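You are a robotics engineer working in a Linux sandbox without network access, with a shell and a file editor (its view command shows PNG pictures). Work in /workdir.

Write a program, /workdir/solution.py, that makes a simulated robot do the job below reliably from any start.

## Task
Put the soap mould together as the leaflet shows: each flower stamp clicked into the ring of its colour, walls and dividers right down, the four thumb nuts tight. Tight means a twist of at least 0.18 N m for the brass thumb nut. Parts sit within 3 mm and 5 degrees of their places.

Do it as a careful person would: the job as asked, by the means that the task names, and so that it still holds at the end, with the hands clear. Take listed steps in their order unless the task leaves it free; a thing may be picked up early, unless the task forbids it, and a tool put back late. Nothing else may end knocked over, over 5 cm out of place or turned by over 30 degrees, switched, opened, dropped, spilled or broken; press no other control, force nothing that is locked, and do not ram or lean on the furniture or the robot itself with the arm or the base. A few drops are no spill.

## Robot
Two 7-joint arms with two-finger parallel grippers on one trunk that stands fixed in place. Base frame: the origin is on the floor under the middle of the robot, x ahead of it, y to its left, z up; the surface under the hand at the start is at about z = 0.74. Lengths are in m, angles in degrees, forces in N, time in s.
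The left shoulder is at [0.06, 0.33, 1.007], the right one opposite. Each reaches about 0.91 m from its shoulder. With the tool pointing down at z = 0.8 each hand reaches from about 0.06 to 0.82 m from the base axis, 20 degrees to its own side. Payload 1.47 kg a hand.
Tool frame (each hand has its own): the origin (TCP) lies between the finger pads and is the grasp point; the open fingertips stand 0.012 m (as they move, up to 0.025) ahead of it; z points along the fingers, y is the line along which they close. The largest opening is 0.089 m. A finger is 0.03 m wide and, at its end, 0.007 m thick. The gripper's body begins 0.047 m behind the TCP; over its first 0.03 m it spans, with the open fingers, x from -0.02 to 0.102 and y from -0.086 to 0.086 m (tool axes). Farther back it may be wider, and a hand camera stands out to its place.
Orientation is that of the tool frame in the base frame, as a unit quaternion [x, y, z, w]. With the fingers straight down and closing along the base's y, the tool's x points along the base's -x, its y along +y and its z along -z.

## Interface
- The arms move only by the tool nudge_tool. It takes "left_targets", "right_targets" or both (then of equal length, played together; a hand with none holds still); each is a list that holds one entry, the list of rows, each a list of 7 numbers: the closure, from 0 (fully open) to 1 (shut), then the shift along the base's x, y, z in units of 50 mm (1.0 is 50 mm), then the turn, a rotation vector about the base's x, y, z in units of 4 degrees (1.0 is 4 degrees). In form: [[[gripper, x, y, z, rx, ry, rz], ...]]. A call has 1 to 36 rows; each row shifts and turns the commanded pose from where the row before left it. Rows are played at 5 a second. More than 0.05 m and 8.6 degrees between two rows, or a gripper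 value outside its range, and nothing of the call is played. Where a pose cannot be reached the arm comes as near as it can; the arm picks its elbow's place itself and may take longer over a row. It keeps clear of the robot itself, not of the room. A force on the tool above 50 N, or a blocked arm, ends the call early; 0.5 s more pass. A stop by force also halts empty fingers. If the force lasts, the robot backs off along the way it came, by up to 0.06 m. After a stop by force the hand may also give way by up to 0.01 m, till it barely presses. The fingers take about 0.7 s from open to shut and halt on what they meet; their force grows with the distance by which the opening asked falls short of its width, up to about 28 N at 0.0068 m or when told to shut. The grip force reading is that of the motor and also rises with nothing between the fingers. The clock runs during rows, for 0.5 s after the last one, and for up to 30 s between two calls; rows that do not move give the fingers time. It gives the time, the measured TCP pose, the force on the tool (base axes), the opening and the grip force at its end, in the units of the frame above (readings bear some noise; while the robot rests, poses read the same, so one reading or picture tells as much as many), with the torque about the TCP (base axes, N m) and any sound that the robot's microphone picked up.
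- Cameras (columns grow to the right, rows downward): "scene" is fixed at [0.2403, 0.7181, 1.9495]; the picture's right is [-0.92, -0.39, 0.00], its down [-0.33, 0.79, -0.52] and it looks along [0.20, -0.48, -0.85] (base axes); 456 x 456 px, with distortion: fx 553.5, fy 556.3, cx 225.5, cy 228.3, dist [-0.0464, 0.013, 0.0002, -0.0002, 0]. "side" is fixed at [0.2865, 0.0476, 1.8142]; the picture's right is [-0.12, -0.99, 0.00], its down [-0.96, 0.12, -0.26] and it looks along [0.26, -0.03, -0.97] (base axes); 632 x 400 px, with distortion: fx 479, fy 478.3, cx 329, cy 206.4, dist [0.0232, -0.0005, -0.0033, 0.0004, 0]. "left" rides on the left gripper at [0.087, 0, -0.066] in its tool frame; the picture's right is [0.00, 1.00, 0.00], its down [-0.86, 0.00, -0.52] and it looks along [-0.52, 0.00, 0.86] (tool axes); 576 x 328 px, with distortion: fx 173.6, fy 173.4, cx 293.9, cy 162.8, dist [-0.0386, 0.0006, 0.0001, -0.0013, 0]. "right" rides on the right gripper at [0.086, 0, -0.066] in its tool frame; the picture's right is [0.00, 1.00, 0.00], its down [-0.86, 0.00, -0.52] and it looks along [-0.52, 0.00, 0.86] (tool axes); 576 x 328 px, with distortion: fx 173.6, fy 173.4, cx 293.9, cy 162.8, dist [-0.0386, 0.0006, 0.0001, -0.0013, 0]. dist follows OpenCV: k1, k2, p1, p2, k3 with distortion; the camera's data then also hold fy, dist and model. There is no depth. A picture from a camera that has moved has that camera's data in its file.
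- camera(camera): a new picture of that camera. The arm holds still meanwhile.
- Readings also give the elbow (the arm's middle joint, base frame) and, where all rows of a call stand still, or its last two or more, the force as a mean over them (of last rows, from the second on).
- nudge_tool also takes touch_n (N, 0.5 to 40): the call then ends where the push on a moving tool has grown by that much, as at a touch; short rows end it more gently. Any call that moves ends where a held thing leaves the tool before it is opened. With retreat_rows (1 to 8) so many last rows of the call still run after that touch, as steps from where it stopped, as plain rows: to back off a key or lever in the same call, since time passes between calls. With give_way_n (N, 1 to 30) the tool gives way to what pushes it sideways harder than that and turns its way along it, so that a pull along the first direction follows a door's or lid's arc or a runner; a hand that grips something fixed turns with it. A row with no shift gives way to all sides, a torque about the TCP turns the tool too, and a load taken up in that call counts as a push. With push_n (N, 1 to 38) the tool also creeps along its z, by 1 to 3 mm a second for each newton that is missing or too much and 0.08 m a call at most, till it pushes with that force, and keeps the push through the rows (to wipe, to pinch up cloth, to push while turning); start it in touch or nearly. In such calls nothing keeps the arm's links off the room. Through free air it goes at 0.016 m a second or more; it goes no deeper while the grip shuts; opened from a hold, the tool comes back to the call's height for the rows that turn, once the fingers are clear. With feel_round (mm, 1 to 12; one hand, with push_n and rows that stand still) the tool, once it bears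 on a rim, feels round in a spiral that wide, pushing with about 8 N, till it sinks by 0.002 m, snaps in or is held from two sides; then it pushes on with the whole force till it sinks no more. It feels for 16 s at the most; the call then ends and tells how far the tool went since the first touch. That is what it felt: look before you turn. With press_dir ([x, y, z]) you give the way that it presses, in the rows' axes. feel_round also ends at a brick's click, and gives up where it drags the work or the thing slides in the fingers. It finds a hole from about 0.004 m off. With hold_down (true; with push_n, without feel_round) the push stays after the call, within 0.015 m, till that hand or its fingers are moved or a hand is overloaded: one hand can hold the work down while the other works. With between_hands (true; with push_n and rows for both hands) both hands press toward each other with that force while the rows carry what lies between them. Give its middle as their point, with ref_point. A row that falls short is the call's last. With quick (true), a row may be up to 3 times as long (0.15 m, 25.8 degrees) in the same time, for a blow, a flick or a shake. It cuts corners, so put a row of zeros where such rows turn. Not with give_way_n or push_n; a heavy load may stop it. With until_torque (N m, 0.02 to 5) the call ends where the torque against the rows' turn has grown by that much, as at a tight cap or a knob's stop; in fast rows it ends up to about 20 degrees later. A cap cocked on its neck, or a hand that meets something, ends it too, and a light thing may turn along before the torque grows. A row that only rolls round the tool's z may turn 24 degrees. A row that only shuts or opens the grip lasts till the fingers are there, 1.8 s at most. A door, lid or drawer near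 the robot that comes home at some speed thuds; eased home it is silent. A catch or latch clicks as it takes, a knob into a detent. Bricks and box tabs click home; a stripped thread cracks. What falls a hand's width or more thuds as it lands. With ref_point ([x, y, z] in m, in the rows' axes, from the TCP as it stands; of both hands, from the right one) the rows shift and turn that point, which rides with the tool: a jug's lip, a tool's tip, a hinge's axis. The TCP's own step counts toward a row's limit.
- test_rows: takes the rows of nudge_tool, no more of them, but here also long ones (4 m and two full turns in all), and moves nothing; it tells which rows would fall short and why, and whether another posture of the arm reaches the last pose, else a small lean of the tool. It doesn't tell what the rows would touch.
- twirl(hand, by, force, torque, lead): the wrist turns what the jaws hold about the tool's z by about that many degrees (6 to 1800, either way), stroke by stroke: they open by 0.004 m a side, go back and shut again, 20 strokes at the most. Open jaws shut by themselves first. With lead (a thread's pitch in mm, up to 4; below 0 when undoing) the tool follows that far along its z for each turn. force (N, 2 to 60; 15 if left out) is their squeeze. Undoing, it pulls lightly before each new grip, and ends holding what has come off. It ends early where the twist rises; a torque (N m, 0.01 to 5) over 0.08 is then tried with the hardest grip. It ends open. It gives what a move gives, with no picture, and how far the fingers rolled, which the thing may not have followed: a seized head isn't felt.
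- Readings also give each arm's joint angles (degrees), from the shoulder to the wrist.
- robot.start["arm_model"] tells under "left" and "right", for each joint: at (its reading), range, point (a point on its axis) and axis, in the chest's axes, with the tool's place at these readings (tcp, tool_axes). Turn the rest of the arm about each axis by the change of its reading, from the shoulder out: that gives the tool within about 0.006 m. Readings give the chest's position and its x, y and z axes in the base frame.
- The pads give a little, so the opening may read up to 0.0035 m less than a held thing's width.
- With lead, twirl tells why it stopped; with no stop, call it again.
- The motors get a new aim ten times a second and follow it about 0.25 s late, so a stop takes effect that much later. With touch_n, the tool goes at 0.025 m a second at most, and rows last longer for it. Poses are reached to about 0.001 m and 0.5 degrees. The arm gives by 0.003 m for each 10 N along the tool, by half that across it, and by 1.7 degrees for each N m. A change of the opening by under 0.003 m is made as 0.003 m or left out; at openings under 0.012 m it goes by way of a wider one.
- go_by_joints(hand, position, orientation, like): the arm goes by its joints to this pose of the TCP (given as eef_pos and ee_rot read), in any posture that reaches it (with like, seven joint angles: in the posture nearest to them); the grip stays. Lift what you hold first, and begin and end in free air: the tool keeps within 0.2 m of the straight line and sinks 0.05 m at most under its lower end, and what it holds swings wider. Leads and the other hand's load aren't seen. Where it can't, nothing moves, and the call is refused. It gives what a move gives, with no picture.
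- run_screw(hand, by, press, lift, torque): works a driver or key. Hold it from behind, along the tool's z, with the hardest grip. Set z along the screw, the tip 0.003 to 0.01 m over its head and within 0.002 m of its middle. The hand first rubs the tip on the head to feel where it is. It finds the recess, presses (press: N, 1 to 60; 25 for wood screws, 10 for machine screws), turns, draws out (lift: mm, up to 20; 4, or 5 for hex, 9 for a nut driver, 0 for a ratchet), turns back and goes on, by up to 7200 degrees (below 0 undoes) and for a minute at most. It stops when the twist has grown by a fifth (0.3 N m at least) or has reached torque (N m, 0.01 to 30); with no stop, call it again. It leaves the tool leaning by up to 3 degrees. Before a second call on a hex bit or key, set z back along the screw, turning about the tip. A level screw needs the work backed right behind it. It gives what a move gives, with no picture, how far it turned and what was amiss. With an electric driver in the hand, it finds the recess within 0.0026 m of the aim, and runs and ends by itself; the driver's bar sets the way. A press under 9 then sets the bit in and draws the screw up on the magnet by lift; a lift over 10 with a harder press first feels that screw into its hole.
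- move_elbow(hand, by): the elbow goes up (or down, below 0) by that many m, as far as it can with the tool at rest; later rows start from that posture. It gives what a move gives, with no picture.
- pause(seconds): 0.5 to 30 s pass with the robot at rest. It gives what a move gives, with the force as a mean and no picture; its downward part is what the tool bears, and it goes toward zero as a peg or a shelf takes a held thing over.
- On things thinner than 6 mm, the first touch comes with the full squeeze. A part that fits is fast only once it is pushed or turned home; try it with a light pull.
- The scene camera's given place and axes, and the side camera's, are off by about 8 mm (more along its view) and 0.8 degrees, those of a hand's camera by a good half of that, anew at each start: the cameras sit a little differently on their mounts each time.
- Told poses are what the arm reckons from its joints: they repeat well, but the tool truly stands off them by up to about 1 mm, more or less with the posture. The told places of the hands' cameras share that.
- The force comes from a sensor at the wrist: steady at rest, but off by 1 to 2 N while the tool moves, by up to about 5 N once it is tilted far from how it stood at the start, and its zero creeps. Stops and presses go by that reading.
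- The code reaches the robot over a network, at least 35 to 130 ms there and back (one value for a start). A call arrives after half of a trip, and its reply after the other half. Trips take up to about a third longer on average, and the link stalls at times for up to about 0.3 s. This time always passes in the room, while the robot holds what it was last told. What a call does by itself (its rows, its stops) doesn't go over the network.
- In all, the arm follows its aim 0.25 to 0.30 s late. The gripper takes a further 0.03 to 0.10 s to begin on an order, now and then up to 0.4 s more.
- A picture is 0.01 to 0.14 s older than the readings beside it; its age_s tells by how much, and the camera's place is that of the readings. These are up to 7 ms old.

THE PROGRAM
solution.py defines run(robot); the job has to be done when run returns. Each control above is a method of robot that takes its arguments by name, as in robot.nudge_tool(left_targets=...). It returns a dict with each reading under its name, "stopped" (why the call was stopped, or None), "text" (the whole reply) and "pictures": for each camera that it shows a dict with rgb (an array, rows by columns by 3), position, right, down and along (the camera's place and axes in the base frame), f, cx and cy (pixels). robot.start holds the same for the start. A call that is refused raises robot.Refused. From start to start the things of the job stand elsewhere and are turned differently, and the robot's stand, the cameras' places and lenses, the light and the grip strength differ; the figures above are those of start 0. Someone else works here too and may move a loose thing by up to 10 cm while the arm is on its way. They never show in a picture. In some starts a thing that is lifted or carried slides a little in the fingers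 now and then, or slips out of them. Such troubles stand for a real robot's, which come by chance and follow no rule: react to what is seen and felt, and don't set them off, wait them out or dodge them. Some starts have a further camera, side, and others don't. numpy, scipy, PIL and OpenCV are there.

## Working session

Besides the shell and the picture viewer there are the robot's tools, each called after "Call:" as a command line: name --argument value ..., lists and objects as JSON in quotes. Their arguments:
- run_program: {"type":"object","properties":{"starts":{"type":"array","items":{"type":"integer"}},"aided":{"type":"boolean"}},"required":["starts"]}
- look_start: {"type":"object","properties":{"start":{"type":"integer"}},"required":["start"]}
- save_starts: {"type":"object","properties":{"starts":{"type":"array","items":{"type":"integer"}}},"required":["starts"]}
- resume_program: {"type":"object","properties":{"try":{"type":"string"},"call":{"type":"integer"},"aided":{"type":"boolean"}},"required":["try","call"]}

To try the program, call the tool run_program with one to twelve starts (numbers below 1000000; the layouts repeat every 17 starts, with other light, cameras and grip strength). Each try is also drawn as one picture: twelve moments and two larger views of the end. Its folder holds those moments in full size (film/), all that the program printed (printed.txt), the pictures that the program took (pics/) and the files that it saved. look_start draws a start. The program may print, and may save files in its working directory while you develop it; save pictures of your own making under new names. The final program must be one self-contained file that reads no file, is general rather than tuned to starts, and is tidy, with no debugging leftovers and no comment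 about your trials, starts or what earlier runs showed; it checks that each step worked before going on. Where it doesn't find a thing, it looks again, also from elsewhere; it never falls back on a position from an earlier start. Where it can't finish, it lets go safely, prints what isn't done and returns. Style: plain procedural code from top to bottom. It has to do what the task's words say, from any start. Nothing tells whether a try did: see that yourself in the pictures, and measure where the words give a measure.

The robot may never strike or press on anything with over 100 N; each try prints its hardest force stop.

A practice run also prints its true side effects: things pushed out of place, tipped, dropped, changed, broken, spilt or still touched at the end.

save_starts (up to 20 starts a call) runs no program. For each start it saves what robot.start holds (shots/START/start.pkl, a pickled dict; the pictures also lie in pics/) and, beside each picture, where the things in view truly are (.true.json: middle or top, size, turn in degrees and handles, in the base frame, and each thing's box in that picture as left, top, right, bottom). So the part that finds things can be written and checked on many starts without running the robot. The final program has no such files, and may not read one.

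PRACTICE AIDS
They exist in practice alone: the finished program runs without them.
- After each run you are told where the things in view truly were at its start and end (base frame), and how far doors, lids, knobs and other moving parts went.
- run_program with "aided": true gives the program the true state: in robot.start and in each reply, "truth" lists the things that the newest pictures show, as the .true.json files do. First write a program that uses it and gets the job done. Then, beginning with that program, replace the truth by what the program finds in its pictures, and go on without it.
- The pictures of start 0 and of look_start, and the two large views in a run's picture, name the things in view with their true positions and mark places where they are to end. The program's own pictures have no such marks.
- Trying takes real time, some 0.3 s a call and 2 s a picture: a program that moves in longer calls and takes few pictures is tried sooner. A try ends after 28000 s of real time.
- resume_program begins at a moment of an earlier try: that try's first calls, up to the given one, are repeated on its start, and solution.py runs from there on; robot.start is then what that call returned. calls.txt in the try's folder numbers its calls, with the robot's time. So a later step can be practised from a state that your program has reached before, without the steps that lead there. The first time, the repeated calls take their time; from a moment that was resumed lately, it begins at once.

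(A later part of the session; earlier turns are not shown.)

```bash
cd /workdir; cat src/20_edges.py src/30_find.py
```

```text
# ---------------------------------------------------------------- measuring by edges

def make_shot(hand, picture):
    """A hand's picture with its camera's data, and which pixels its own gripper leaves clear."""
    told = np.eye(4)
    told[:3, :3] = Rotation.from_matrix(np.array([picture[k] for k in ("right", "down", "along")]).T).as_matrix()
    told[:3, 3] = picture["position"]
    shot = {"hand": hand, "image": np.asarray(picture["rgb"], np.float32), "told": told, "dist": picture["dist"],
            "f": np.array([picture["f"], picture["fy"]]), "c": np.array([picture["cx"], picture["cy"]])}
    opening, covered = read(hand, "opening"), np.zeros(shot["image"].shape[:2], np.uint8)
    covered[int(project(shot, apply(tool(hand), [(0.027, 0, -0.047)]))[0, 1]):] = 1
    for side, finger in zip((-1, 1), np.split(finger_points(opening), 2)):
        root = [(0, side * 0.095, -0.045), (-0.015, side * min(opening / 2, 0.035), -0.047)]
        for piece in (finger, np.vstack([finger[finger[:, 2] < fingertip(opening) - 0.028] * (0.6, 1, 1), root])):
            cv2.fillConvexPoly(covered, cv2.convexHull(np.int32(project(shot, apply(tool(hand), piece)) + 0.5)), 1)
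    shot["clear"] = cv2.dilate(covered, np.ones((7, 7), np.uint8)) == 0
    return shot


def eye(shot):
    return shot["told"] @ state["mount"][shot["hand"]]


def pixels(shot, points):
    """Where points, given in the camera's frame, lie in the picture."""
    x, y = (points[:, :2] / np.maximum(points[:, 2:], 1e-4)).T
    k1, k2, p1, p2, k3 = shot["dist"]
    r = np.minimum(x * x + y * y, 6)
    gain = 1 + r * (k1 + r * (k2 + r * k3))
    return np.c_[x * gain + 2 * p1 * x * y + p2 * (r + 2 * x * x),
                 y * gain + 2 * p2 * x * y + p1 * (r + 2 * y * y)] * shot["f"] + shot["c"]


def project(shot, points):
    return pixels(shot, apply(inv(eye(shot)), points))


def hidden(points, origin, bodies):
    """Which of the points the bodies hide from origin."""
    out = np.zeros(len(points), bool)
    for body in bodies:
        form, back = state["shapes"][body["kind"]], inv(body["pose"])
        a = apply(back, origin)
        d = apply(back, points) - a
        d[np.abs(d) < 1e-9] = 1e-9
        t0, t1 = (form["boxes"][:, None, :3] + 1e-4 - a) / d, (form["boxes"][:, None, 3:] - 1e-4 - a) / d
        low, high = np.minimum(t0, t1).max(2), np.maximum(t0, t1).min(2)
        out |= ((low < high) & (low < 1) & (high > 0)).any(0)
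        for x, y, radius, foot, top in form["posts"]:
            e = a[:2] - (x, y)
            square, dot = (d[:, :2] ** 2).sum(1), d[:, :2] @ e
            root = np.sqrt(np.maximum(dot ** 2 - square * (e @ e - (radius - 1e-4) ** 2), 0))
            t0, t1 = (foot + 1e-4 - a[2]) / d[:, 2], (top - 1e-4 - a[2]) / d[:, 2]
            low = np.maximum((-dot - root) / square, np.minimum(t0, t1))
            high = np.minimum((-dot + root) / square, np.maximum(t0, t1))
            out |= (low < high) & (low < 1) & (high > 0)
    return out


def in_picture(shot, uv):
    inside = (uv > 3).all(1) & (uv < np.array(shot["clear"].shape[::-1]) - 4).all(1)
    inside[inside] = shot["clear"][tuple(np.rint(uv[inside]).astype(int).T[::-1])]
    return inside


def colours_at(shot, points, bodies=()):
    """The picture's colours at these points; not a number where a point doesn't show."""
    uv = project(shot, points)
    colours = cv2.remap(shot["image"], np.float32([uv]), None, cv2.INTER_LINEAR)[0]
    colours[~in_picture(shot, uv) | hidden(points, eye(shot)[:3, 3], bodies)] = np.nan
    return colours


def visible_edges(shot, body):
    """The body's edge points that show and have no edge close beside them, with their pixels and normals."""
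    form, camera = state["shapes"][body["kind"]], eye(shot)
    origin = apply(inv(body["pose"]), camera[:3, 3])
    edges = [form["edges"]]
    for x, y, radius, foot, top in form["posts"]:
        toward = np.arctan2(origin[1] - y, origin[0] - x)
        spread = np.arccos(radius / max(radius, np.hypot(origin[0] - x, origin[1] - y)))
        for angle in (toward - spread, toward + spread):
            flank = (x + radius * np.cos(angle), y + radius * np.sin(angle))
            rim = line((*flank, foot), (*flank, top))
            edges.append(np.c_[rim, np.full(len(rim), -len(edges))])
    edges = np.vstack(edges)
    T = inv(camera) @ body["pose"]
    points = apply(T, edges[:, :3])
    uv = pixels(shot, points)
    along = pixels(shot, points + 1e-4 * edges[:, 3:6] @ T[:3, :3].T) - uv
    length = norm(along, axis=1) + 1e-9
    normal = np.c_[-along[:, 1], along[:, 0]] / length[:, None]
    # A divider's narrow side is a bright line only while it faces up, and from afar.
    shows = np.where(edges[:, 6] < 0, (points[:, 2] > 0.16) & (abs(body["pose"][2, 2]) > 0.8), points[:, 2] > 0.02)
    i = np.flatnonzero(in_picture(shot, uv) & shows & (length * points[:, 2] > 2e-5 * shot["f"][0]))
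    i = i[~hidden(apply(body["pose"], edges[i, :3]), camera[:3, 3], others(body, within=0.25) + [body])]
    if len(i) > 1:
        a, b = i[cKDTree(uv[i]).query_pairs(7, output_type="ndarray").T]
        apart = np.abs(((uv[b] - uv[a]) * normal[a]).sum(1))
        rivals = (edges[a, 7] != edges[b, 7]) & (edges[a, 6] >= 0) & (edges[b, 6] >= 0)
        close = rivals & (np.abs((normal[a] * normal[b]).sum(1)) > 0.9) & (0.3 < apart) & (apart < (1.8 if body["kind"] == "nut" else 3))
        i = np.setdiff1d(i, np.r_[a[close], b[close]])
    return edges[i], uv[i], normal[i]


def seek_edges(shot, edges, uv, normal, reach):
    """How far along its normal the picture's edge lies from each point (px), and how strong it is."""
    steps = np.arange(-reach - 2.5, reach + 2.6, 0.5)
    profile = 0
    for aside in (-0.8, 0, 0.8):
        q = ((uv + aside * normal[:, ::-1] * (1, -1))[:, None] + steps[:, None] * normal[:, None]).astype(np.float32)
        profile = profile + cv2.remap(shot["image"], q[..., 0], q[..., 1], cv2.INTER_CUBIC,
                                      borderMode=cv2.BORDER_REPLICATE) / 3
    top = profile.max((1, 2), keepdims=True) + 1
    p = (np.maximum(profile, 0) / top) ** 2.1 * top / 1.45  # blur is symmetric only in linear light
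    step = norm(p[:, 6:-2] + p[:, 5:-3] - p[:, 3:-5] - p[:, 2:-6], axis=2) / 3
    stripe = np.maximum(edges[:, 6:7] * (p[:, 8:] + p[:, :-8] - p[:, 3:-5] - p[:, 5:-3]).sum(2), 0) / 5
    strength, steps = np.where(edges[:, 6:7] != 0, stripe, step), steps[5:-5]
    middle = strength[:, 1:-1]
    score = middle * ((middle >= strength[:, :-2]) & (middle > strength[:, 2:])) * np.exp(-(steps / reach) ** 2)
    rows, best = np.arange(len(uv)), score.argmax(1)
    a, b, c = (strength[rows, best + k] for k in range(3))
    return steps[best] + 0.25 * (a - c) / np.minimum(a - 2 * b + c, -1e-6), np.where(score[rows, best] > 0, b, 0)


def agreement(shots, body):
    """The share of the body's visible edge points that the pictures confirm, and the number of these points."""
    good = total = 0
    for shot in shots:
        edges, uv, normal = visible_edges(shot, body)
        if len(uv):
            offset, strength = seek_edges(shot, edges, uv, normal, 2)
            good, total = good + ((np.abs(offset) < 0.8) & (strength > 5)).sum(), total + len(uv)
    return good / max(total, 1), total


def fit(shots, groups, reaches, mounts=()):
    """Moves the groups till their edges match the pictures.

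    A group is (bodies that move as one, a frame, how far off they may be: mm and degrees about that frame's axes).
    The cameras' mounts of the hands in mounts are fitted along with them.
    """
    frames = [frame for _, frame, _ in groups]
    spread = np.ravel([s for _, _, s in groups] + [(5, 5, 5, 0.6, 0.6, 0.6)] * len(mounts))
    spread = spread * np.tile([1e-3] * 3 + [np.pi / 180] * 3, len(spread) // 6)
    moved = np.zeros(len(spread))
    for reach in reaches:
        found = []
        for shot in shots:
            for g, (bodies, _, _) in enumerate(groups):
                for body in bodies:
                    edges, uv, normal = visible_edges(shot, body)
                    if len(uv):
                        offset, strength = seek_edges(shot, edges, uv, normal, reach)
                        k = strength > 5
                        found.append((shot, g, apply(inv(frames[g]) @ body["pose"], edges[k, :3]),
                                      (uv + normal * offset[:, None])[k], normal[k],
                                      np.hypot(0.15, 3 / strength[k]) * max(1, reach / 2)))
        for _ in range(4):
            matrix, pull = np.diag(spread ** -2), -moved / spread ** 2
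            for shot, g, local, seen, normal, sigma in found:
                T = inv(eye(shot)) @ frames[g]
                points = apply(T, local)
                uv = pixels(shot, points)
                error = ((seen - uv) * normal).sum(1)
                slope = np.stack([((pixels(shot, points + d) - uv) * normal).sum(1) / 1e-5 for d in np.eye(3) * 1e-5], 1)
                J, columns = np.c_[slope @ T[:3, :3], np.cross(local, slope @ T[:3, :3])], 6 * g + np.arange(6)
                if shot["hand"] in mounts:
                    J = np.c_[J, -slope, -np.cross(points, slope)]
                    columns = np.r_[columns, 6 * (len(groups) + mounts.index(shot["hand"])) + np.arange(6)]
                weight = 1 / (3 * sigma ** 2 + 1.33 * error ** 2)
                matrix[np.ix_(columns, columns)] += J.T @ (J * weight[:, None])
                pull[columns] += J.T @ (weight * error)
            change = np.linalg.solve(matrix, pull)
            moved += change
            for g, (bodies, _, _) in enumerate(groups):
                motion = frames[g] @ twist(change[6 * g:6 * g + 6]) @ inv(frames[g])
                frames[g] = motion @ frames[g]
                for body in bodies:
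                    body["pose"] = motion @ body["pose"]
            for m, hand in enumerate(mounts, len(groups)):
                state["mount"][hand] = state["mount"][hand] @ twist(change[6 * m:6 * m + 6])


# ---------------------------------------------------------------- finding things by colour

def tint(rgb):
    """Red and blue against green, in logarithms."""
    level = np.log(rgb + 4)
    return level[..., ::2] - level[..., 1:2]


def learn_table_tint(hand, shots):
    """The table's colour is what this camera's colours are judged against."""
    x, y = np.mgrid[0.4:0.8:0.005, -0.5:0.5:0.005].reshape(2, -1)
    samples = []
    for shot in shots:
        uv = project(shot, np.c_[x, y, TABLE + 0 * x])
        column, row = np.rint(uv[in_picture(shot, uv)]).astype(int).T
        samples.append(tint(shot["image"][row, column]))
    samples = np.vstack(samples)
    counts, reds, blues = np.histogram2d(*samples.T, bins=60, range=[(-0.6, 0.6)] * 2)
    i, j = np.unravel_index(cv2.GaussianBlur(counts, (0, 0), 1).argmax(), counts.shape)
    state["table tint"][hand] = np.median(samples[norm(samples - (reds[i] + 0.01, blues[j] + 0.01), axis=1) < 0.06], 0)


def colour_map(shot, colour):
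    if "colours" not in shot:
        tints = tint(cv2.GaussianBlur(shot["image"], (0, 0), 0.6)) - state["table tint"][shot["hand"]]
        distance = np.stack([norm(tints - centre, axis=2) for centre in TINTS.values()])
        shot["colours"] = np.where(distance.min(0) < 0.25, distance.argmin(0), -1)
    return np.isin(shot["colours"], [list(TINTS).index(name) for name in colour.split()]).astype(np.float32)


def footprints(shots, colour, heights):
    """A map of the table: how surely something of that colour stands at each cell and spans these heights."""
    x, y = np.meshgrid(MAP_CORNER[0] + 5 * CELL * (np.arange(90) + 0.4), MAP_CORNER[1] + 5 * CELL * (np.arange(160) + 0.4))
    total, weights = 0, 1e-3
    for shot in shots:
        inside = weight = 1
        for z in heights:
            points = apply(inv(eye(shot)), np.c_[x.ravel(), y.ravel(), np.full(x.size, z)])
            uv, distance = (cv2.resize(v.reshape(*x.shape, -1).astype(np.float32), None, fx=5, fy=5)
                            for v in (pixels(shot, points), norm(points, axis=1)))
            inside = inside * cv2.remap(colour_map(shot, colour), uv, None, cv2.INTER_LINEAR)
            weight = weight * cv2.remap(shot["clear"].astype(np.float32), uv, None, cv2.INTER_LINEAR)
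        weight = weight * (0.3 / np.maximum(distance, 0.2)) ** 4
        total, weights = total + weight * inside, weights + weight
    return np.float32(total / (weights + 0.02))


def candidates(shots, kind, colour, count):
    """The best places for a thing of this kind, as (score, x, y, yaw)."""
    length, width = KINDS[kind]["length"], KINDS[kind]["width"]
    evidence = footprints(shots, colour, KINDS[kind]["heights"])
    size = int(np.hypot(length, width) / 2 / CELL) + 8
    x, y = np.meshgrid(*[np.arange(-size, size + 1) * CELL] * 2)
    best, best_yaw = np.full(evidence.shape, -1.0), np.zeros(evidence.shape)
    for yaw in range(0, 180, 3) if length > width else [0]:
        u, v = np.abs(apply(pose(yaw=-yaw), np.dstack([x, y, 0 * x])).transpose(2, 0, 1)[:2])
        outside = np.maximum(u - length / 2, v - width / 2) if length > width else np.hypot(u, v) - length / 2
        if kind == "board":
            outside = np.maximum(outside, 0.08 - np.maximum(u, v))
        inner, band = outside < 0, (0.004 < outside) & (outside < 0.012)
        score = cv2.filter2D(evidence, -1, np.float32(inner / inner.sum() - band / band.sum()))
        best_yaw[score > best] = yaw
        best = np.maximum(best, score)
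    found = []
    cells = np.dstack(np.meshgrid(np.arange(best.shape[1]), np.arange(best.shape[0]), [0]))
    cells = cells * CELL + (*MAP_CORNER, 0)
    best[np.min([norm((cells - shoulder)[..., :2], axis=2) for shoulder in SHOULDER.values()], 0) > 0.88] = -1
    while len(found) < count and best.max() > 0.15:
        k = np.unravel_index(best.argmax(), best.shape)
        found.append((best[k], *cells[k][:2], best_yaw[k]))
        u, v, _ = np.abs(apply(inv(pose(*cells[k], best_yaw[k])), cells)).transpose(2, 0, 1)
        best[(u < length * 0.7) & (v < width / 2 + 0.016)] = -1
    return found


def measure(shots, part, reaches=(5, 3, 2)):
    """Fits a loose part as it lies, an upright one either way round; tells how well the pictures agree."""
    upright, results = quarters(part) == 0, []
    spread = (5, 5, 0.3, 0.01, 0.01, 0.01 if upright and part["kind"] in ROUND else 3)
    turns = (0, 180) if upright and part["kind"] in ONE_WAY else (0,)
    for start in [part["pose"] @ about(middle(part), pose(yaw=turn)) for turn in turns]:
        part["pose"] = start
        fit(shots, [([part], pose(*start[:3, 3]), spread)], reaches)
        results.append((*agreement(shots, part), part["pose"]))
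    share, count, part["pose"] = max(results, key=lambda result: result[0])
    return share if count >= 20 else 0


def nearest(shots, T, count=4):
    """The pictures that show the place T best."""
    shots = [s for s in shots if in_picture(s, project(s, T[None, :3, 3]))[0]]
    return sorted(shots, key=lambda s: norm((s["told"] - T)[:3, 3]))[:count]


def find(shots, kind, colour, count):
    """Adds count upright parts of this kind and colour, the likeliest by colour and edges, or notes them as lost."""
    found = [(0, {"kind": kind, "colour": colour, "pose": state["board"]["pose"]}) for _ in range(count)]
    z = TABLE + RACK * (kind in DIVIDERS)
    for score, x, y, yaw in candidates(shots, kind, colour, count * 7):
        part = {"kind": kind, "colour": colour}
        part["pose"] = resting(part, x, y, z, yaw, 0)
        if gap([(x, y, z + 0.005)], state["bodies"]) > 0.004:
            found.append((score / 2 + measure(nearest(shots, part["pose"]), part), part))
    for merit, part in sorted(found, key=lambda pair: -pair[0])[:count]:
        state["bodies" if merit > 0.82 else "lost"].append(part)


def notches_show(shots, divider):
    """How clearly the divider's upper edge is broken where the long one has its notches."""
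    x = np.r_[-0.045:-0.0095:0.001, 0.01:0.0455:0.001]
    top, found = apply(divider["pose"], np.c_[x, 0 * x, WALL + 0 * x]), [0]
    for shot in nearest(shots, divider["pose"]):
        colours = colours_at(shot, top).reshape(2, -1, 3)
        odd = norm(colours - np.median(colours, 1, keepdims=True), axis=2)
        found.append(odd[:, 13:23].max(1).min())
    return np.nanmean(found)


def sort_dividers(shots):
    """Names the long one among the dividers, and puts the rack under them if all three are there."""
    dividers, lost = ([part for part in parts if part["kind"] in DIVIDERS] for parts in (loose(), state["lost"]))
    notches = [notches_show(shots, part) for part in dividers] + [15] * len(lost)
    (dividers + lost)[int(np.argmax(notches))]["kind"] = "long divider"
    if not lost:
        x, y = np.mean([part["pose"][:2, 3] for part in dividers], 0)
        state["bodies"].append({"kind": "rack", "pose": pose(x, y, TABLE, yaw_of(dividers[0]["pose"]))})


def calibrate(hand, shots):
    """Finds how this hand's camera sits on its mount, from its pictures of the board."""
    results = []
    for shift in np.vstack([np.zeros(3), np.eye(3), -np.eye(3)]) * 0.008:
        state["mount"][hand], board = pose(*shift), dict(state["board"])
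        fit(shots, [([board], board["pose"], (10, 10, 0.01, 0.01, 0.01, 3))], (10, 10, 7, 5, 3, 2, 2), [hand])
        results.append((agreement(shots, board)[0], state["mount"][hand], board["pose"]))
        if results[-1][0] > 0.8:
            break
    share, state["mount"][hand], state["board"]["pose"] = max(results, key=lambda result: result[0])
    return share


def ring_colours(shots):
    """The colour of each of the board's rings, from how its line differs from the sheet beside it."""
    differences = []
    for x, y in RINGS:
        samples = []
        for shot in shots:
            points = [apply(state["board"]["pose"], circle(x, y, 0, r, 48)[:, :3]) for r in (0.0189, 0.0235)]
            on, beside = (project(shot, p) for p in points)
            good = in_picture(shot, on) & in_picture(shot, beside) & ~hidden(points[0], eye(shot)[:3, 3], state["bodies"])
            on, beside = (tint(shot["image"][tuple(np.rint(uv[good]).astype(int).T[::-1])]) for uv in (on, beside))
            samples.append(on - beside)
        differences.append(np.median(np.vstack(samples), 0))
    names = [colour for kind, colour, count in KIT if kind == "stamp" for _ in range(count)]
    directions = np.array([TINTS[name] for name in names]) - TINTS["white"]
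    likeness = np.array(differences) @ (directions.T / norm(directions, axis=1))
    return [names[i] for i in linear_sum_assignment(likeness, maximize=True)[1]]


def inland(points):
    """How far the points are from the table's edge and from what stands on it that is not part of the kit."""
    column, row = np.rint((points[..., :2] - MAP_CORNER) / CELL).astype(int).T
    rows, columns = state["table"].shape
    return state["table"][np.clip(row, 0, rows - 1), np.clip(column, 0, columns - 1)].T


def on_table(points, margin=0.0):
    return (inland(points) > margin).all()


def near_leaflet(points):
    """Whether any of the points is near what stands at the back of the table."""
    return not on_table(points[(points[:, 0] > 0.7) & (points[:, 2] < 0.87)] - (0.035, 0, 0))


def map_table(shots):
    """Notes where the table is bare or bears one of the kit's parts."""
    table = (footprints(shots, "table", [TABLE]) > 0.4).astype(np.uint8)
    for body in state["bodies"]:
        if body["kind"] not in DIVIDERS + ("rack",):
            cells = np.rint((outline(body)[:, :2] - MAP_CORNER) / CELL).astype(np.int32)
            cv2.fillConvexPoly(table, cv2.convexHull(cells), 1)
    state["table"] = CELL * distance_transform_edt(cv2.morphologyEx(table, cv2.MORPH_CLOSE, np.ones((25, 25))))
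```

```bash
cd /workdir; cat src/32_seek.py src/35_plan.py
```

```text
# ---------------------------------------------------------------- finding a part that may lie anyhow

def colour_volume(shots, colour, cells):
    """For each cell of a block of space, how surely something of that colour fills it that is not known yet."""
    points = cells.reshape(-1, 3)
    seen, coloured = np.zeros((2, len(shots), len(points)), bool)
    for k, shot in enumerate(shots):
        uv = project(shot, points)
        seen[k] = in_picture(shot, uv)
        coloured[k, seen[k]] = colour_map(shot, colour)[tuple(np.rint(uv[seen[k]]).astype(int).T[::-1])]
    i = np.flatnonzero(coloured.sum(0) >= np.maximum(2, 0.3 * seen.sum(0)))
    alike = [b for b in state["bodies"] if set(b.get("colour", "").split()) & set(colour.split())]
    votes, voters = 0, 0.7
    for k, shot in enumerate(shots):
        origin = eye(shot)[:3, 3]
        explained = coloured[k, i] & hidden(origin + 2 * (points[i] - origin), origin, alike)
        counted = seen[k, i] & ~explained & ~hidden(points[i], origin, state["bodies"])
        votes, voters = votes + (counted & coloured[k, i]), voters + counted
    volume = np.zeros(len(points))
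    volume[i] = (votes / voters) ** 2 * (points[i, 2] > TABLE)
    return volume.reshape(cells.shape[:3])


def likely_poses(part, volume, corner):
    """Distinct poses in which the part fills the volume: random ones, bettered step by step."""
    random, long = state["random"], part["kind"] not in ROUND
    edges = state["shapes"][part["kind"]]["edges"][:, :3] - middle(part)
    inner = 0.92 * random.choice(edges, 70)
    probes, weights = np.vstack([inner, inner + 0.011 * inner / np.abs(inner).max(0)]), np.repeat([1, -0.8], 70)
    cells = random.choice(volume.size, 20000 if long else 1500, p=volume.ravel() ** 4 / (volume ** 4).sum())
    places = corner + VOXEL * np.transpose(np.unravel_index(cells, volume.shape))
    tries = np.c_[places, random.uniform(-1, 1, places.shape) * (np.pi, 0.4 * long, np.pi)]
    scores = np.zeros(len(tries))
    for i, step in enumerate(np.geomspace(0.008, 0.001, 120)):
        change = random.normal(0, step, tries.shape) * (random.random(tries.shape) < 0.6)
        new = tries + change * (1, 1, 1, 10 * long, 10 * long, 60 * long)
        cloud = Rotation.from_euler("ZYX", new[:, 3:]).as_matrix() @ probes.T + (new[:, :3] - corner)[:, :, None]
        score = map_coordinates(volume, cloud.transpose(1, 0, 2) / VOXEL, order=1) @ weights
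        tries[score > scores], scores = new[score > scores], np.maximum(score, scores)
        best = np.argsort(-scores)[:1500 if i < 20 else 300]
        tries, scores = tries[best], scores[best]
    found, clouds = [], []
    for guess in tries:
        T = twist(np.r_[guess[:3], Rotation.from_euler("ZYX", guess[3:]).as_rotvec()])
        if all(cloud.query(apply(T, edges))[0].mean() > (0.005 if long else 0.0028) for cloud in clouds):
            found.append(T @ pose(*-middle(part)))
            clouds.append(cKDTree(apply(T, edges)))
    return found[:10 if long else 50]


def support(shots, body):
    """Like the share that agreement gives, but the more points are confirmed, the better."""
    share, count = agreement(shots, body)
    return share * count / (count + 50)


def best_fit(shots, part, starts, spread, reaches, frame=None, favour=0.0):
    """Fits the part from each of these poses and leaves it in the best; tells how well the pictures support that.

    The spread holds in the frame if one is given, else in the part's. The first pose has a lead of favour.
    """
    results = []
    for start in starts:
        part["pose"] = start
        fit(shots, [([part], start @ pose(*middle(part)) if frame is None else frame, spread)], reaches)
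        results.append((support(shots, part) - favour * bool(results), part["pose"]))
    best, part["pose"] = max(results, key=lambda result: result[0])
    return best


def upside_down(shots, part):
    """Whether a stamp's dark hole or a divider's notches show on the other side than its pose says."""
    vote, near = 0, others(part)
    for shot in shots:
        origin = apply(inv(part["pose"]), eye(shot)[:3, 3])
        if part["kind"] == "stamp":
            rings = [circle(0, 0, STAMP * (origin[2] > 0), radius, 12)[:, :3] for radius in (0.002, 0.009)]
            inner, outer = (colours_at(shot, apply(part["pose"], ring), near).mean() + 1 for ring in rings)
            vote += (origin[2] / norm(origin)) ** 3 * np.nan_to_num(np.clip(0.73 - inner / outer, -0.1, 0.1))
        elif part["kind"] in DIVIDERS:
            places, up = NOTCHES[part["kind"]]
            points = [(x + aside, 0, WALL / 2 + edge * z) for edge in (-up, up) for aside in (0, -0.006, 0.006)
                      for x in places for z in np.linspace(0.005, 0.02, 6)]
            colours = colours_at(shot, apply(part["pose"], points), near).reshape(2, 3, -1, 3)
            wrong, right = norm(colours[:, 1:] - colours[:, :1], axis=3).min(1)
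            vote += np.nansum(wrong - right)
    return vote > 0


def straighten(shots, part, before):
    """Of the poses that look alike, takes the likeliest after the pose before; levels a part that may lie level."""
    T = part["pose"]
    if upside_down(shots, part) or (part["kind"] in ONE_WAY
                                    and (T[2, 2] if abs(T[2, 2]) > 0.7 else T[:3, 0] @ before[:3, 0]) < 0):
        T = T @ about(middle(part), np.diag([-1, 1, -1, 1]))
    if part["kind"] in ROUND:
        T = T @ pose(yaw=np.degrees(np.arctan2(-T[2, 0], T[2, 1])))
    part["pose"], (heading, pitch, roll) = T, attitude(T)
    level = 90 * round(roll / 90)
    if abs(pitch) < 2 and abs(roll - level) < 10:
        x, y, z = centre(part) - (0, 0, size_of(part, level)[2] / 2)
        z = next((top for top in (TABLE, TABLE + RACK, TABLE + BOARD) if -0.0025 < z - top < 0.0012), z)
        best_fit(shots, part, [resting(part, x, y, z, heading, level), T], (3, 3, 0.1, 0.01, 0.01, 0.01), (2, 2),
                 pose(x, y, z), 0.08)


def seek(shots, part, around):
    """Looks for the part near the point around, in any attitude; tells whether it is there."""
    before, corner = part["pose"], np.array([around[0] - 0.22, around[1] - 0.22, TABLE - 0.003])
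    cells = corner + VOXEL * np.moveaxis(np.indices((110, 110, 28)), 0, 3)
    volume = colour_volume(shots, part["colour"], cells)
    spread = (5, 5, 5, 20, 20, 0.01) if part["kind"] in ROUND else (5, 5, 5, 15, 4, 4)
    flips = [about(middle(part), np.diag([x, y, x * y, 1])) for x in (1, -1) for y in (1, -1)]
    for _ in range(4):
        if volume.max() < 0.3:
            break
        best_fit(shots, part, likely_poses(part, volume, corner), spread, (6, 4, 3, 2))
        merit = best_fit(shots, part, [part["pose"] @ flip for flip in flips], spread, (3, 2, 2))
        if merit > 0.53 and all(norm(centre(part) - centre(b)) > 0.004 for b in others(part) if b["kind"] == part["kind"]):
            straighten(shots, part, before)
            return True
        volume[(np.abs(apply(inv(part["pose"]), cells) - middle(part)) < size_of(part, 0) / 2 + 0.02).all(3)] = 0
    part["pose"] = before
    return False


# ---------------------------------------------------------------- planning

def bearing(hand, T):
    """The direction from the shoulder to the wrist with the tool at T."""
    x, y, _ = apply(T, [0, 0, -0.247]) - SHOULDER[hand]
    return np.degrees(np.arctan2(y, x))


def stretch(hand, T):
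    """How far from the shoulder the wrist's middle is with the tool at T."""
    out = apply(T, [0, 0, -0.247]) - SHOULDER[hand]
    along = out @ T[:3, 2]
    return np.hypot(along, norm(out - along * T[:3, 2]) - 0.076)


def drawn_in(hand, T):
    """T, shifted toward the shoulder as far as the arm's reach demands."""
    inward = (SHOULDER[hand] - T[:3, 3])[:2]
    while stretch(hand, T) > REACH:
        T = pose(*(0.002 * inward / norm(inward))) @ T
    return T


def forearm(hand, T):
    """The forearm's direction in the tool's frame, with the tool at T and the elbow up."""
    upper, lower, far = 0.2975, 0.351, stretch(hand, T)
    climb = np.arcsin(np.clip((apply(T, [0, 0, -0.247]) - SHOULDER[hand])[2] / far, -1, 1))
    slope = climb - np.arccos(min(1, (far ** 2 + lower ** 2 - upper ** 2) / (2 * far * lower))) - np.radians(13)
    return apply(pose(yaw=bearing(hand, T)), [np.cos(slope), 0, np.sin(slope)]) @ T[:3, :3]


def strain(hand, T):
    """How awkward it is for this arm to work at T; infinite where it can't."""
    far = stretch(hand, T)
    if not 0.25 + 0.15 * T[2, 2] < far < EASY_REACH or T[1, 3] * SIDE[hand] < -0.2:
        return np.inf
    x, y, z = forearm(hand, T)
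    spare = min(np.degrees(np.arctan2(abs(y), -x)), abs(wrap(yaw_of(T) - bearing(hand, T))))  # of the last joint
    if spare < 12 or z > np.cos(np.radians(15)):
        return np.inf
    return max(0, 50 - spare) / 25 + max(0, far - 0.55, 0.22 - far) * 10 + max(0, -0.17 - T[1, 3] * SIDE[hand]) * 60


def grips(part, roll, any_grip):
    """Ways to take the part from above when it is rolled over by this angle, a multiple of a quarter turn.

    A way tells the tool's pose in the part's frame (grip), the part's in the tool's once the fingers have drawn it
    straight (held), the opening before and after, and a cost. Without any_grip, only those that suit its place.
    """
    kind, size, found = part["kind"], size_of(part, roll), []
    x, z = (0, 0) if roll else KINDS[kind]["grip"]
    if kind in ROUND:
        yaws, shifts = range(0, 360, 90 if roll % 180 else 15), [0] + [-0.005, 0.005, -0.01, 0.01] * any_grip
    else:
        yaws = (0, 180)
        shifts = [0] + [-0.02, 0.02] * (any_grip or kind in ONE_WAY) + [-0.04, 0.04, -0.06, 0.06, -0.075, 0.075] * any_grip
    leans = [0] + [-10, 10, -20, 20, -30, 30, -40, 40] * any_grip
    slants = [0] + [-3, 3, -6, 6] * (kind in DIVIDERS or any_grip and kind in ONE_WAY)
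    slants += [-15, 15, -25, 25] * (kind in DIVIDERS and not roll)
    floors = {-0.007: 0, -0.001: 5} if size[2] < 0.005 else {0.0015: 0}  # the fingertips' lowest height, and its cost
    foot = inv(resting(part, 0, 0, 0, 0, roll))
    rim = [(0, 0, extent(part)[1, 2] - 0.002 * k) for k in range(6)]  # where the pads meet a round part
    for yaw, margin in product(yaws, (0.024, 0.012, 0.006)[:2 + any_grip]):
        thick = size[0] if yaw % 180 else size[1]
        points = np.vstack([gripper_points(thick), finger_points(thick + margin)])
        for shift, lean, slant, floor in product(shifts, leans, slants, floors):
            straight = pose(yaw=yaw) @ tool_pose(x + shift, 0, z, 0, lean)
            T = straight @ about((0, 0, 0.015), rolled(slant))
            lift = max(0, floor - apply(T, points)[:, 2].min())
            held = inv(foot @ raised(straight, lift))
            across, _, along = apply(held, rim).T
            tips = apply(raised(T, lift), finger_points(thick))[:, 2].reshape(2, -1).min(1)
            if tips.max() < size[2] - 0.003 and (
                    kind not in ROUND or ((np.abs(across) < 0.012) & (along < fingertip(thick) - 0.002)).sum() >= 3):
                cost = abs(shift) * 100 + abs(lean) / 5 + abs(slant) ** 0.7 + (0.024 / margin - 1) + floors[floor]
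                found.append({"cost": cost, "grip": foot @ raised(T, lift), "held": held,
                              "opening": thick + margin, "thick": thick})
    return found


def grasps(part, any_grip, roll=0):
    """Those of the grips with which a hand can take the part where it lies; the best ones first.

    Grips like those that were tried since the last part was fitted come later, and so do those near the leaflet.
    """
    near, found = [body for body in others(part) if gap(outline(part), [body]) < 0.13], []
    for way in grips(part, roll, any_grip):
        T = part["pose"] @ way["grip"]
        strains = {hand: strain(hand, T) for hand in SIDE if T[2, 2] < -0.65}
        if min(strains.values(), default=np.inf) == np.inf:
            continue
        coming = apply(T, gripper_points(way["opening"]))
        closing = apply(raised(T, 0.002), finger_points(way["thick"] + 0.002))
        if min(coming[:, 2].min(), closing[:, 2].min() + 0.0015) < TABLE or gap(closing, near) == 0:
            continue
        body = apply(T, hand_points())
        room = min(gap(np.vstack([coming, coming + 0.02 * way_in(T)]), near), gap(body, [part]))
        tries = sum(np.exp(-(norm((U - T)[:3, 3]) / 0.015) ** 2) * (U[:3, 1] @ T[:3, 1]) ** 4 for U in state["tried"])
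        if room > min(0.001 + 0.002 * tries, 0.006):
            cost = way["cost"] + max(0, 0.01 - room) * 400 + 10 * (1 + T[2, 2] + abs(T[2, 1]))
            cost += 3 * (tries + near_leaflet(body))
            found += [dict(way, hand=hand, cost=cost + s) for hand, s in strains.items() if s < np.inf]
    return sorted(found, key=lambda way: way["cost"])


def way_in(T):
    """The steepest direction along which the open fingers can come to T."""
    up = (0, 0, 1) - T[2, 1] * T[:3, 1]
    return up / norm(up)


def handovers(part):
    """Ways to take a long part that lies on its side and pass it to the other hand, which then has it by its top."""
    found, roll = [], 90 * np.sign(part["pose"][2, 1])
    seconds = [way for way in grips(part, 0, False)
               if np.allclose(way["held"] @ way["grip"], np.eye(4)) and way["opening"] > way["thick"] + 0.02]
    for first, second in product(grasps(part, True, roll), seconds):
        between = first["held"] @ second["grip"]
        apart = np.abs(apply(between, [(0, 0, 0.025), (0, -0.086, -0.047), (0, 0.086, -0.047)])[:, 0]).min()
        if between[0, 0] > 0.9 and between[1, 3] * SIDE[first["hand"]] > 0 and apart > 0.054:
            found.append(dict(second, first=first, hand=OTHER[first["hand"]], cost=first["cost"] + second["cost"] + 5))
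    return sorted(found, key=lambda way: way["cost"])


def settings(part, ways, rolls):
    """The best of these ways, each with a roll at which the hand can stand the part on the table that way."""
    found = []
    for way, roll in product(ways, rolls):
        T = resting(part, 0, 0, 0, 0, roll) @ inv(way["held"])
        fall = max(0, -apply(T, finger_points(way["thick"]))[:, 2].min())
        if abs(T[2, 1]) < 0.1 and T[2, 2] < -0.3 and apply(T, hand_points())[:, 2].min() + fall > 0.003:
            found.append(dict(way, roll=roll, cost=way["cost"] + 300 * fall + abs(wrap(4 * roll)) / 20))
    found.sort(key=lambda way: way["cost"])
    return sorted((way for hand in SIDE for way in [w for w in found if w["hand"] == hand][:25]), key=lambda way: way["cost"])


def as_it_lies(part):
    """Ways to take the part and put it down on the same side."""
    roll = 90 * quarters(part)
    return settings(part, grasps(part, True, roll), [roll])


def rightings(part):
    """Ways to take a part that has fallen over and stand it upright; a round one that is upside down, on its rim."""
    if part["kind"] not in ROUND:
        return settings(part, handovers(part), [0])
    ways = [dict(way, held=way["held"] @ pose(yaw=yaw_of(way["grip"]) + 90))
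            for way in grasps(part, True, 90 * quarters(part))]
    return settings(part, ways, [90, -90] if quarters(part) == 2 else [0, 20, -20])


def plan_fitting(part, place, ways):
    """The best of these ways to take the part and put it in that place: (cost, way, place)."""
    kind, plans = part["kind"], [(np.inf,)]
    turns = range(0, 360, 45) if kind == "nut" else (0,) if kind in ONE_WAY else (0, 180)
    for way, turn in product(ways, turns):
        turned = place @ pose(yaw=turn - (yaw_of(way["grip"]) if kind in ROUND else 0))
        start, T = part["pose"] @ way["grip"], state["board"]["pose"] @ turned @ inv(way["held"])
        cost = way["cost"] + strain(way["hand"], raised(T, KINDS[kind]["entry"])) + 0.3 * (way["hand"] != state["busy"])
        cost += abs(wrap(yaw_of(T) - yaw_of(start))) / 300 + 10 * norm((T - start)[:2, 3]) ** 2
        plans.append((cost, way, turned))
    return min(plans, key=lambda plan: plan[0])


def over_place(part, place):
    return not quarters(part) and norm((state["board"]["pose"] @ place - part["pose"])[:2, 3]) < 0.004


def own_places(part):
    """The open places that this part may go to; if it is over one of them already, that one."""
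    places = open_places(part["kind"], part["colour"])
    return [place for place in places if over_place(part, place)] or places


def can_be_fitted(part):
    ways = grasps(part, False)
    return any(plan_fitting(part, place, ways)[0] < np.inf for place in own_places(part))


def plan_step(parts):
    """Shares the open places out among the parts; gives the best part that can be fitted now, with its plan."""
    places, plans = open_places(parts[0]["kind"]), {}
    for i, part in enumerate(parts):
        ways, own = grasps(part, False), own_places(part)
        if part["kind"] in DIVIDERS and not ways:
            ways = handovers(part)
        for j, place in enumerate(places):
            plans[i, j] = plan_fitting(part, place, ways if any(np.allclose(place, p) for p in own) else [])
    costs = np.reshape([min(plan[0], 100) for plan in plans.values()], (len(parts), -1))
    i, j = min(zip(*linear_sum_assignment(costs)), key=lambda pair: costs[pair])
    return (parts[i], *plans[i, j][1:]) if costs[i, j] < 100 else None


def untilted(T):
    return tool_pose(*T[:3, 3], yaw_of(T))


def free_places(part, roll, keep_off=()):
    """Spots on the table, the roomy and near ones first, where the part could lie: (x, y, z, heading)."""
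    cells = np.mgrid[0.3:0.72:0.02, -0.7:0.71:0.02].reshape(2, -1).T
    cells = [cell for cell in cells[np.argsort(norm(cells - centre(part)[:2], axis=1))]
             if all(norm(cell - T[:2, 3]) > 0.04 for T in state["tried"])]
    turns = [0] if part["kind"] in ROUND and not quarters(part) else sorted(range(-150, 181, 30), key=abs)
    margin = 0.07 if part["kind"] in ROUND and quarters(part) or part["kind"] in DIVIDERS else 0.015
    for room, (x, y), turn in product((0.028, 0.014), cells, turns):
        spot = (x, y, TABLE, attitude(part["pose"])[0] + turn)
        points = outline(dict(part, pose=resting(part, *spot, roll)))
        if on_table(points, margin) and gap(points, others(part, pose(x, y)) + list(keep_off)) > room:
            yield spot


def put_downs(part, ways, keep_off):
    """For each free spot, the best of these ways to put the part there, and its pose there."""
    for spot in free_places(part, ways[0]["roll"], keep_off) if ways else ():
        for way in ways:
            goal = resting(part, *spot, way["roll"])
            T = goal @ inv(way["held"])
            if strain(way["hand"], T) < 1.3 and gap(apply(T, hand_points()), others(part, goal, 0.4)) > 0.008:
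                yield way, goal
                break


def plan_shift(part, ways, suits=None, keep_off=()):
    """One of these ways and a free spot for the part, where it suits if that test is given: (part, way, pose) or None."""
    here = part["pose"]
    for way, goal in islice(put_downs(part, ways, keep_off), 0, None, 11 if suits is rightings else 1):
        part["pose"] = goal
        good = suits is None or suits(part)
        part["pose"] = here
        if good:
            return part, way, goal


def plan_rearranging(part):
    """A shift that brings the part nearer to where it can be taken for its place."""
    if not quarters(part):
        return plan_shift(part, as_it_lies(part), can_be_fitted)
    return (part["kind"] not in DIVIDERS and plan_shift(part, rightings(part))
            or plan_shift(part, as_it_lies(part), rightings))


def plan_making_room(part):
    """A shift that takes the nearest loose neighbour away from the part."""
    for other in sorted(loose(), key=lambda other: gap(outline(part), [other])):
        if other is not part and gap(outline(part), [other]) < 0.025:
            plan = plan_shift(other, as_it_lies(other), keep_off=[dict(other)])
            if plan:
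                return plan


def places_of(kind):
    """Where parts of this kind belong, in the board's frame."""
    both_ends = {"side wall": pose(y=-STUD_Y), "end wall": pose(0.087, yaw=90),
                 "cross divider": pose(0.0275, yaw=90), "bar": pose(STUD_X, 0, WALL, 90)}
    if kind in both_ends:
        return [both_ends[kind], pose(yaw=180) @ both_ends[kind]]
    return {"stamp": [pose(x, y) for x, y in RINGS], "long divider": [pose()],
            "nut": [pose(x, y, WALL + BAR) for x, y in STUDS]}[kind]


def open_places(kind, colour=None):
    """The places for this kind that are still empty; for a stamp, the rings of its colour."""
    taken = [b["place"][:3, 3] for b in mould() if b["kind"] == kind]
    return [place for i, place in enumerate(places_of(kind))
            if all(norm(place[:3, 3] - p) > 0.01 for p in taken)
            and (kind != "stamp" or colour in (None, state["rings"][i]))]


def plan_board(clear_of):
    """Where the board should stand, off the parts clear_of and with all its places in reach; the parts in its way."""
    board, options = state["board"], [(np.inf, state["board"]["pose"], [])]
    things = [b for b in state["bodies"] if b is not board and "place" not in b]
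    points = [apply(inv(board["pose"]), outline(b))[:, :2] for b in things]
    now = [(np.abs(p) - (0.13, 0.105)).max(1).min() for p in points]
    takers = {(b["kind"], hand) for b, hand in product(loose(), SIDE)
              if strain(hand, tool_pose(*centre(b)[:2], TABLE + WALL, 180)) < 2}
    for dx, dy in np.mgrid[-20:5, -16:17].reshape(2, -1).T / 100:
        T, moved = pose(dx, dy) @ board["pose"], bool(dx or dy)
        margin = inland(apply(T, list(product((-0.095, 0.095), (-0.07, 0.07), [0])))).min()
        if moved and not margin or any(gap(outline(part), [dict(board, pose=T)]) < 0.035 for part in clear_of):
            continue
        cost = 5 * np.hypot(dx, dy) + moved + 50 * max(0, 0.075 - margin)
        for kind in {b["kind"] for b in loose()}:
            x, z = KINDS[kind]["grip"]
            for place in places_of(kind):
                G = T @ place @ tool_pose(0, 0, z + KINDS[kind]["entry"], 0)
                able = [hand for hand in SIDE if stretch(hand, G) < EASY_REACH - abs(x) - 0.004 - 0.008 * moved]
                if takers.isdisjoint(product([kind], able)):  # the part would have to be put down on its way
                    cost += {"nut": 0.3, "stamp": 0.4, "side wall": 5}.get(kind, 1.2)
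                cost += np.inf if len(able) < 1 + (kind in DIVIDERS) else 0
        if cost < np.inf:
            way = np.linspace(0.1, 1, 10)[:, None, None] * (inv(board["pose"]) @ T)[:2, 3]
            room = [(np.abs(p - way) - (0.13, 0.105)).max(2).min() for p in points]
            met = [b for b, r, n in zip(things, room, now) if r < min(0.012, n - 0.002)]
            if not any(b["kind"] in DIVIDERS + ("rack",) or any(b is part for part in clear_of) for b in met):
                options.append((cost + sum(1 if b["kind"] in ROUND else 2 for b in met), T, met))
    return min(options, key=lambda option: option[0])[1:]
```

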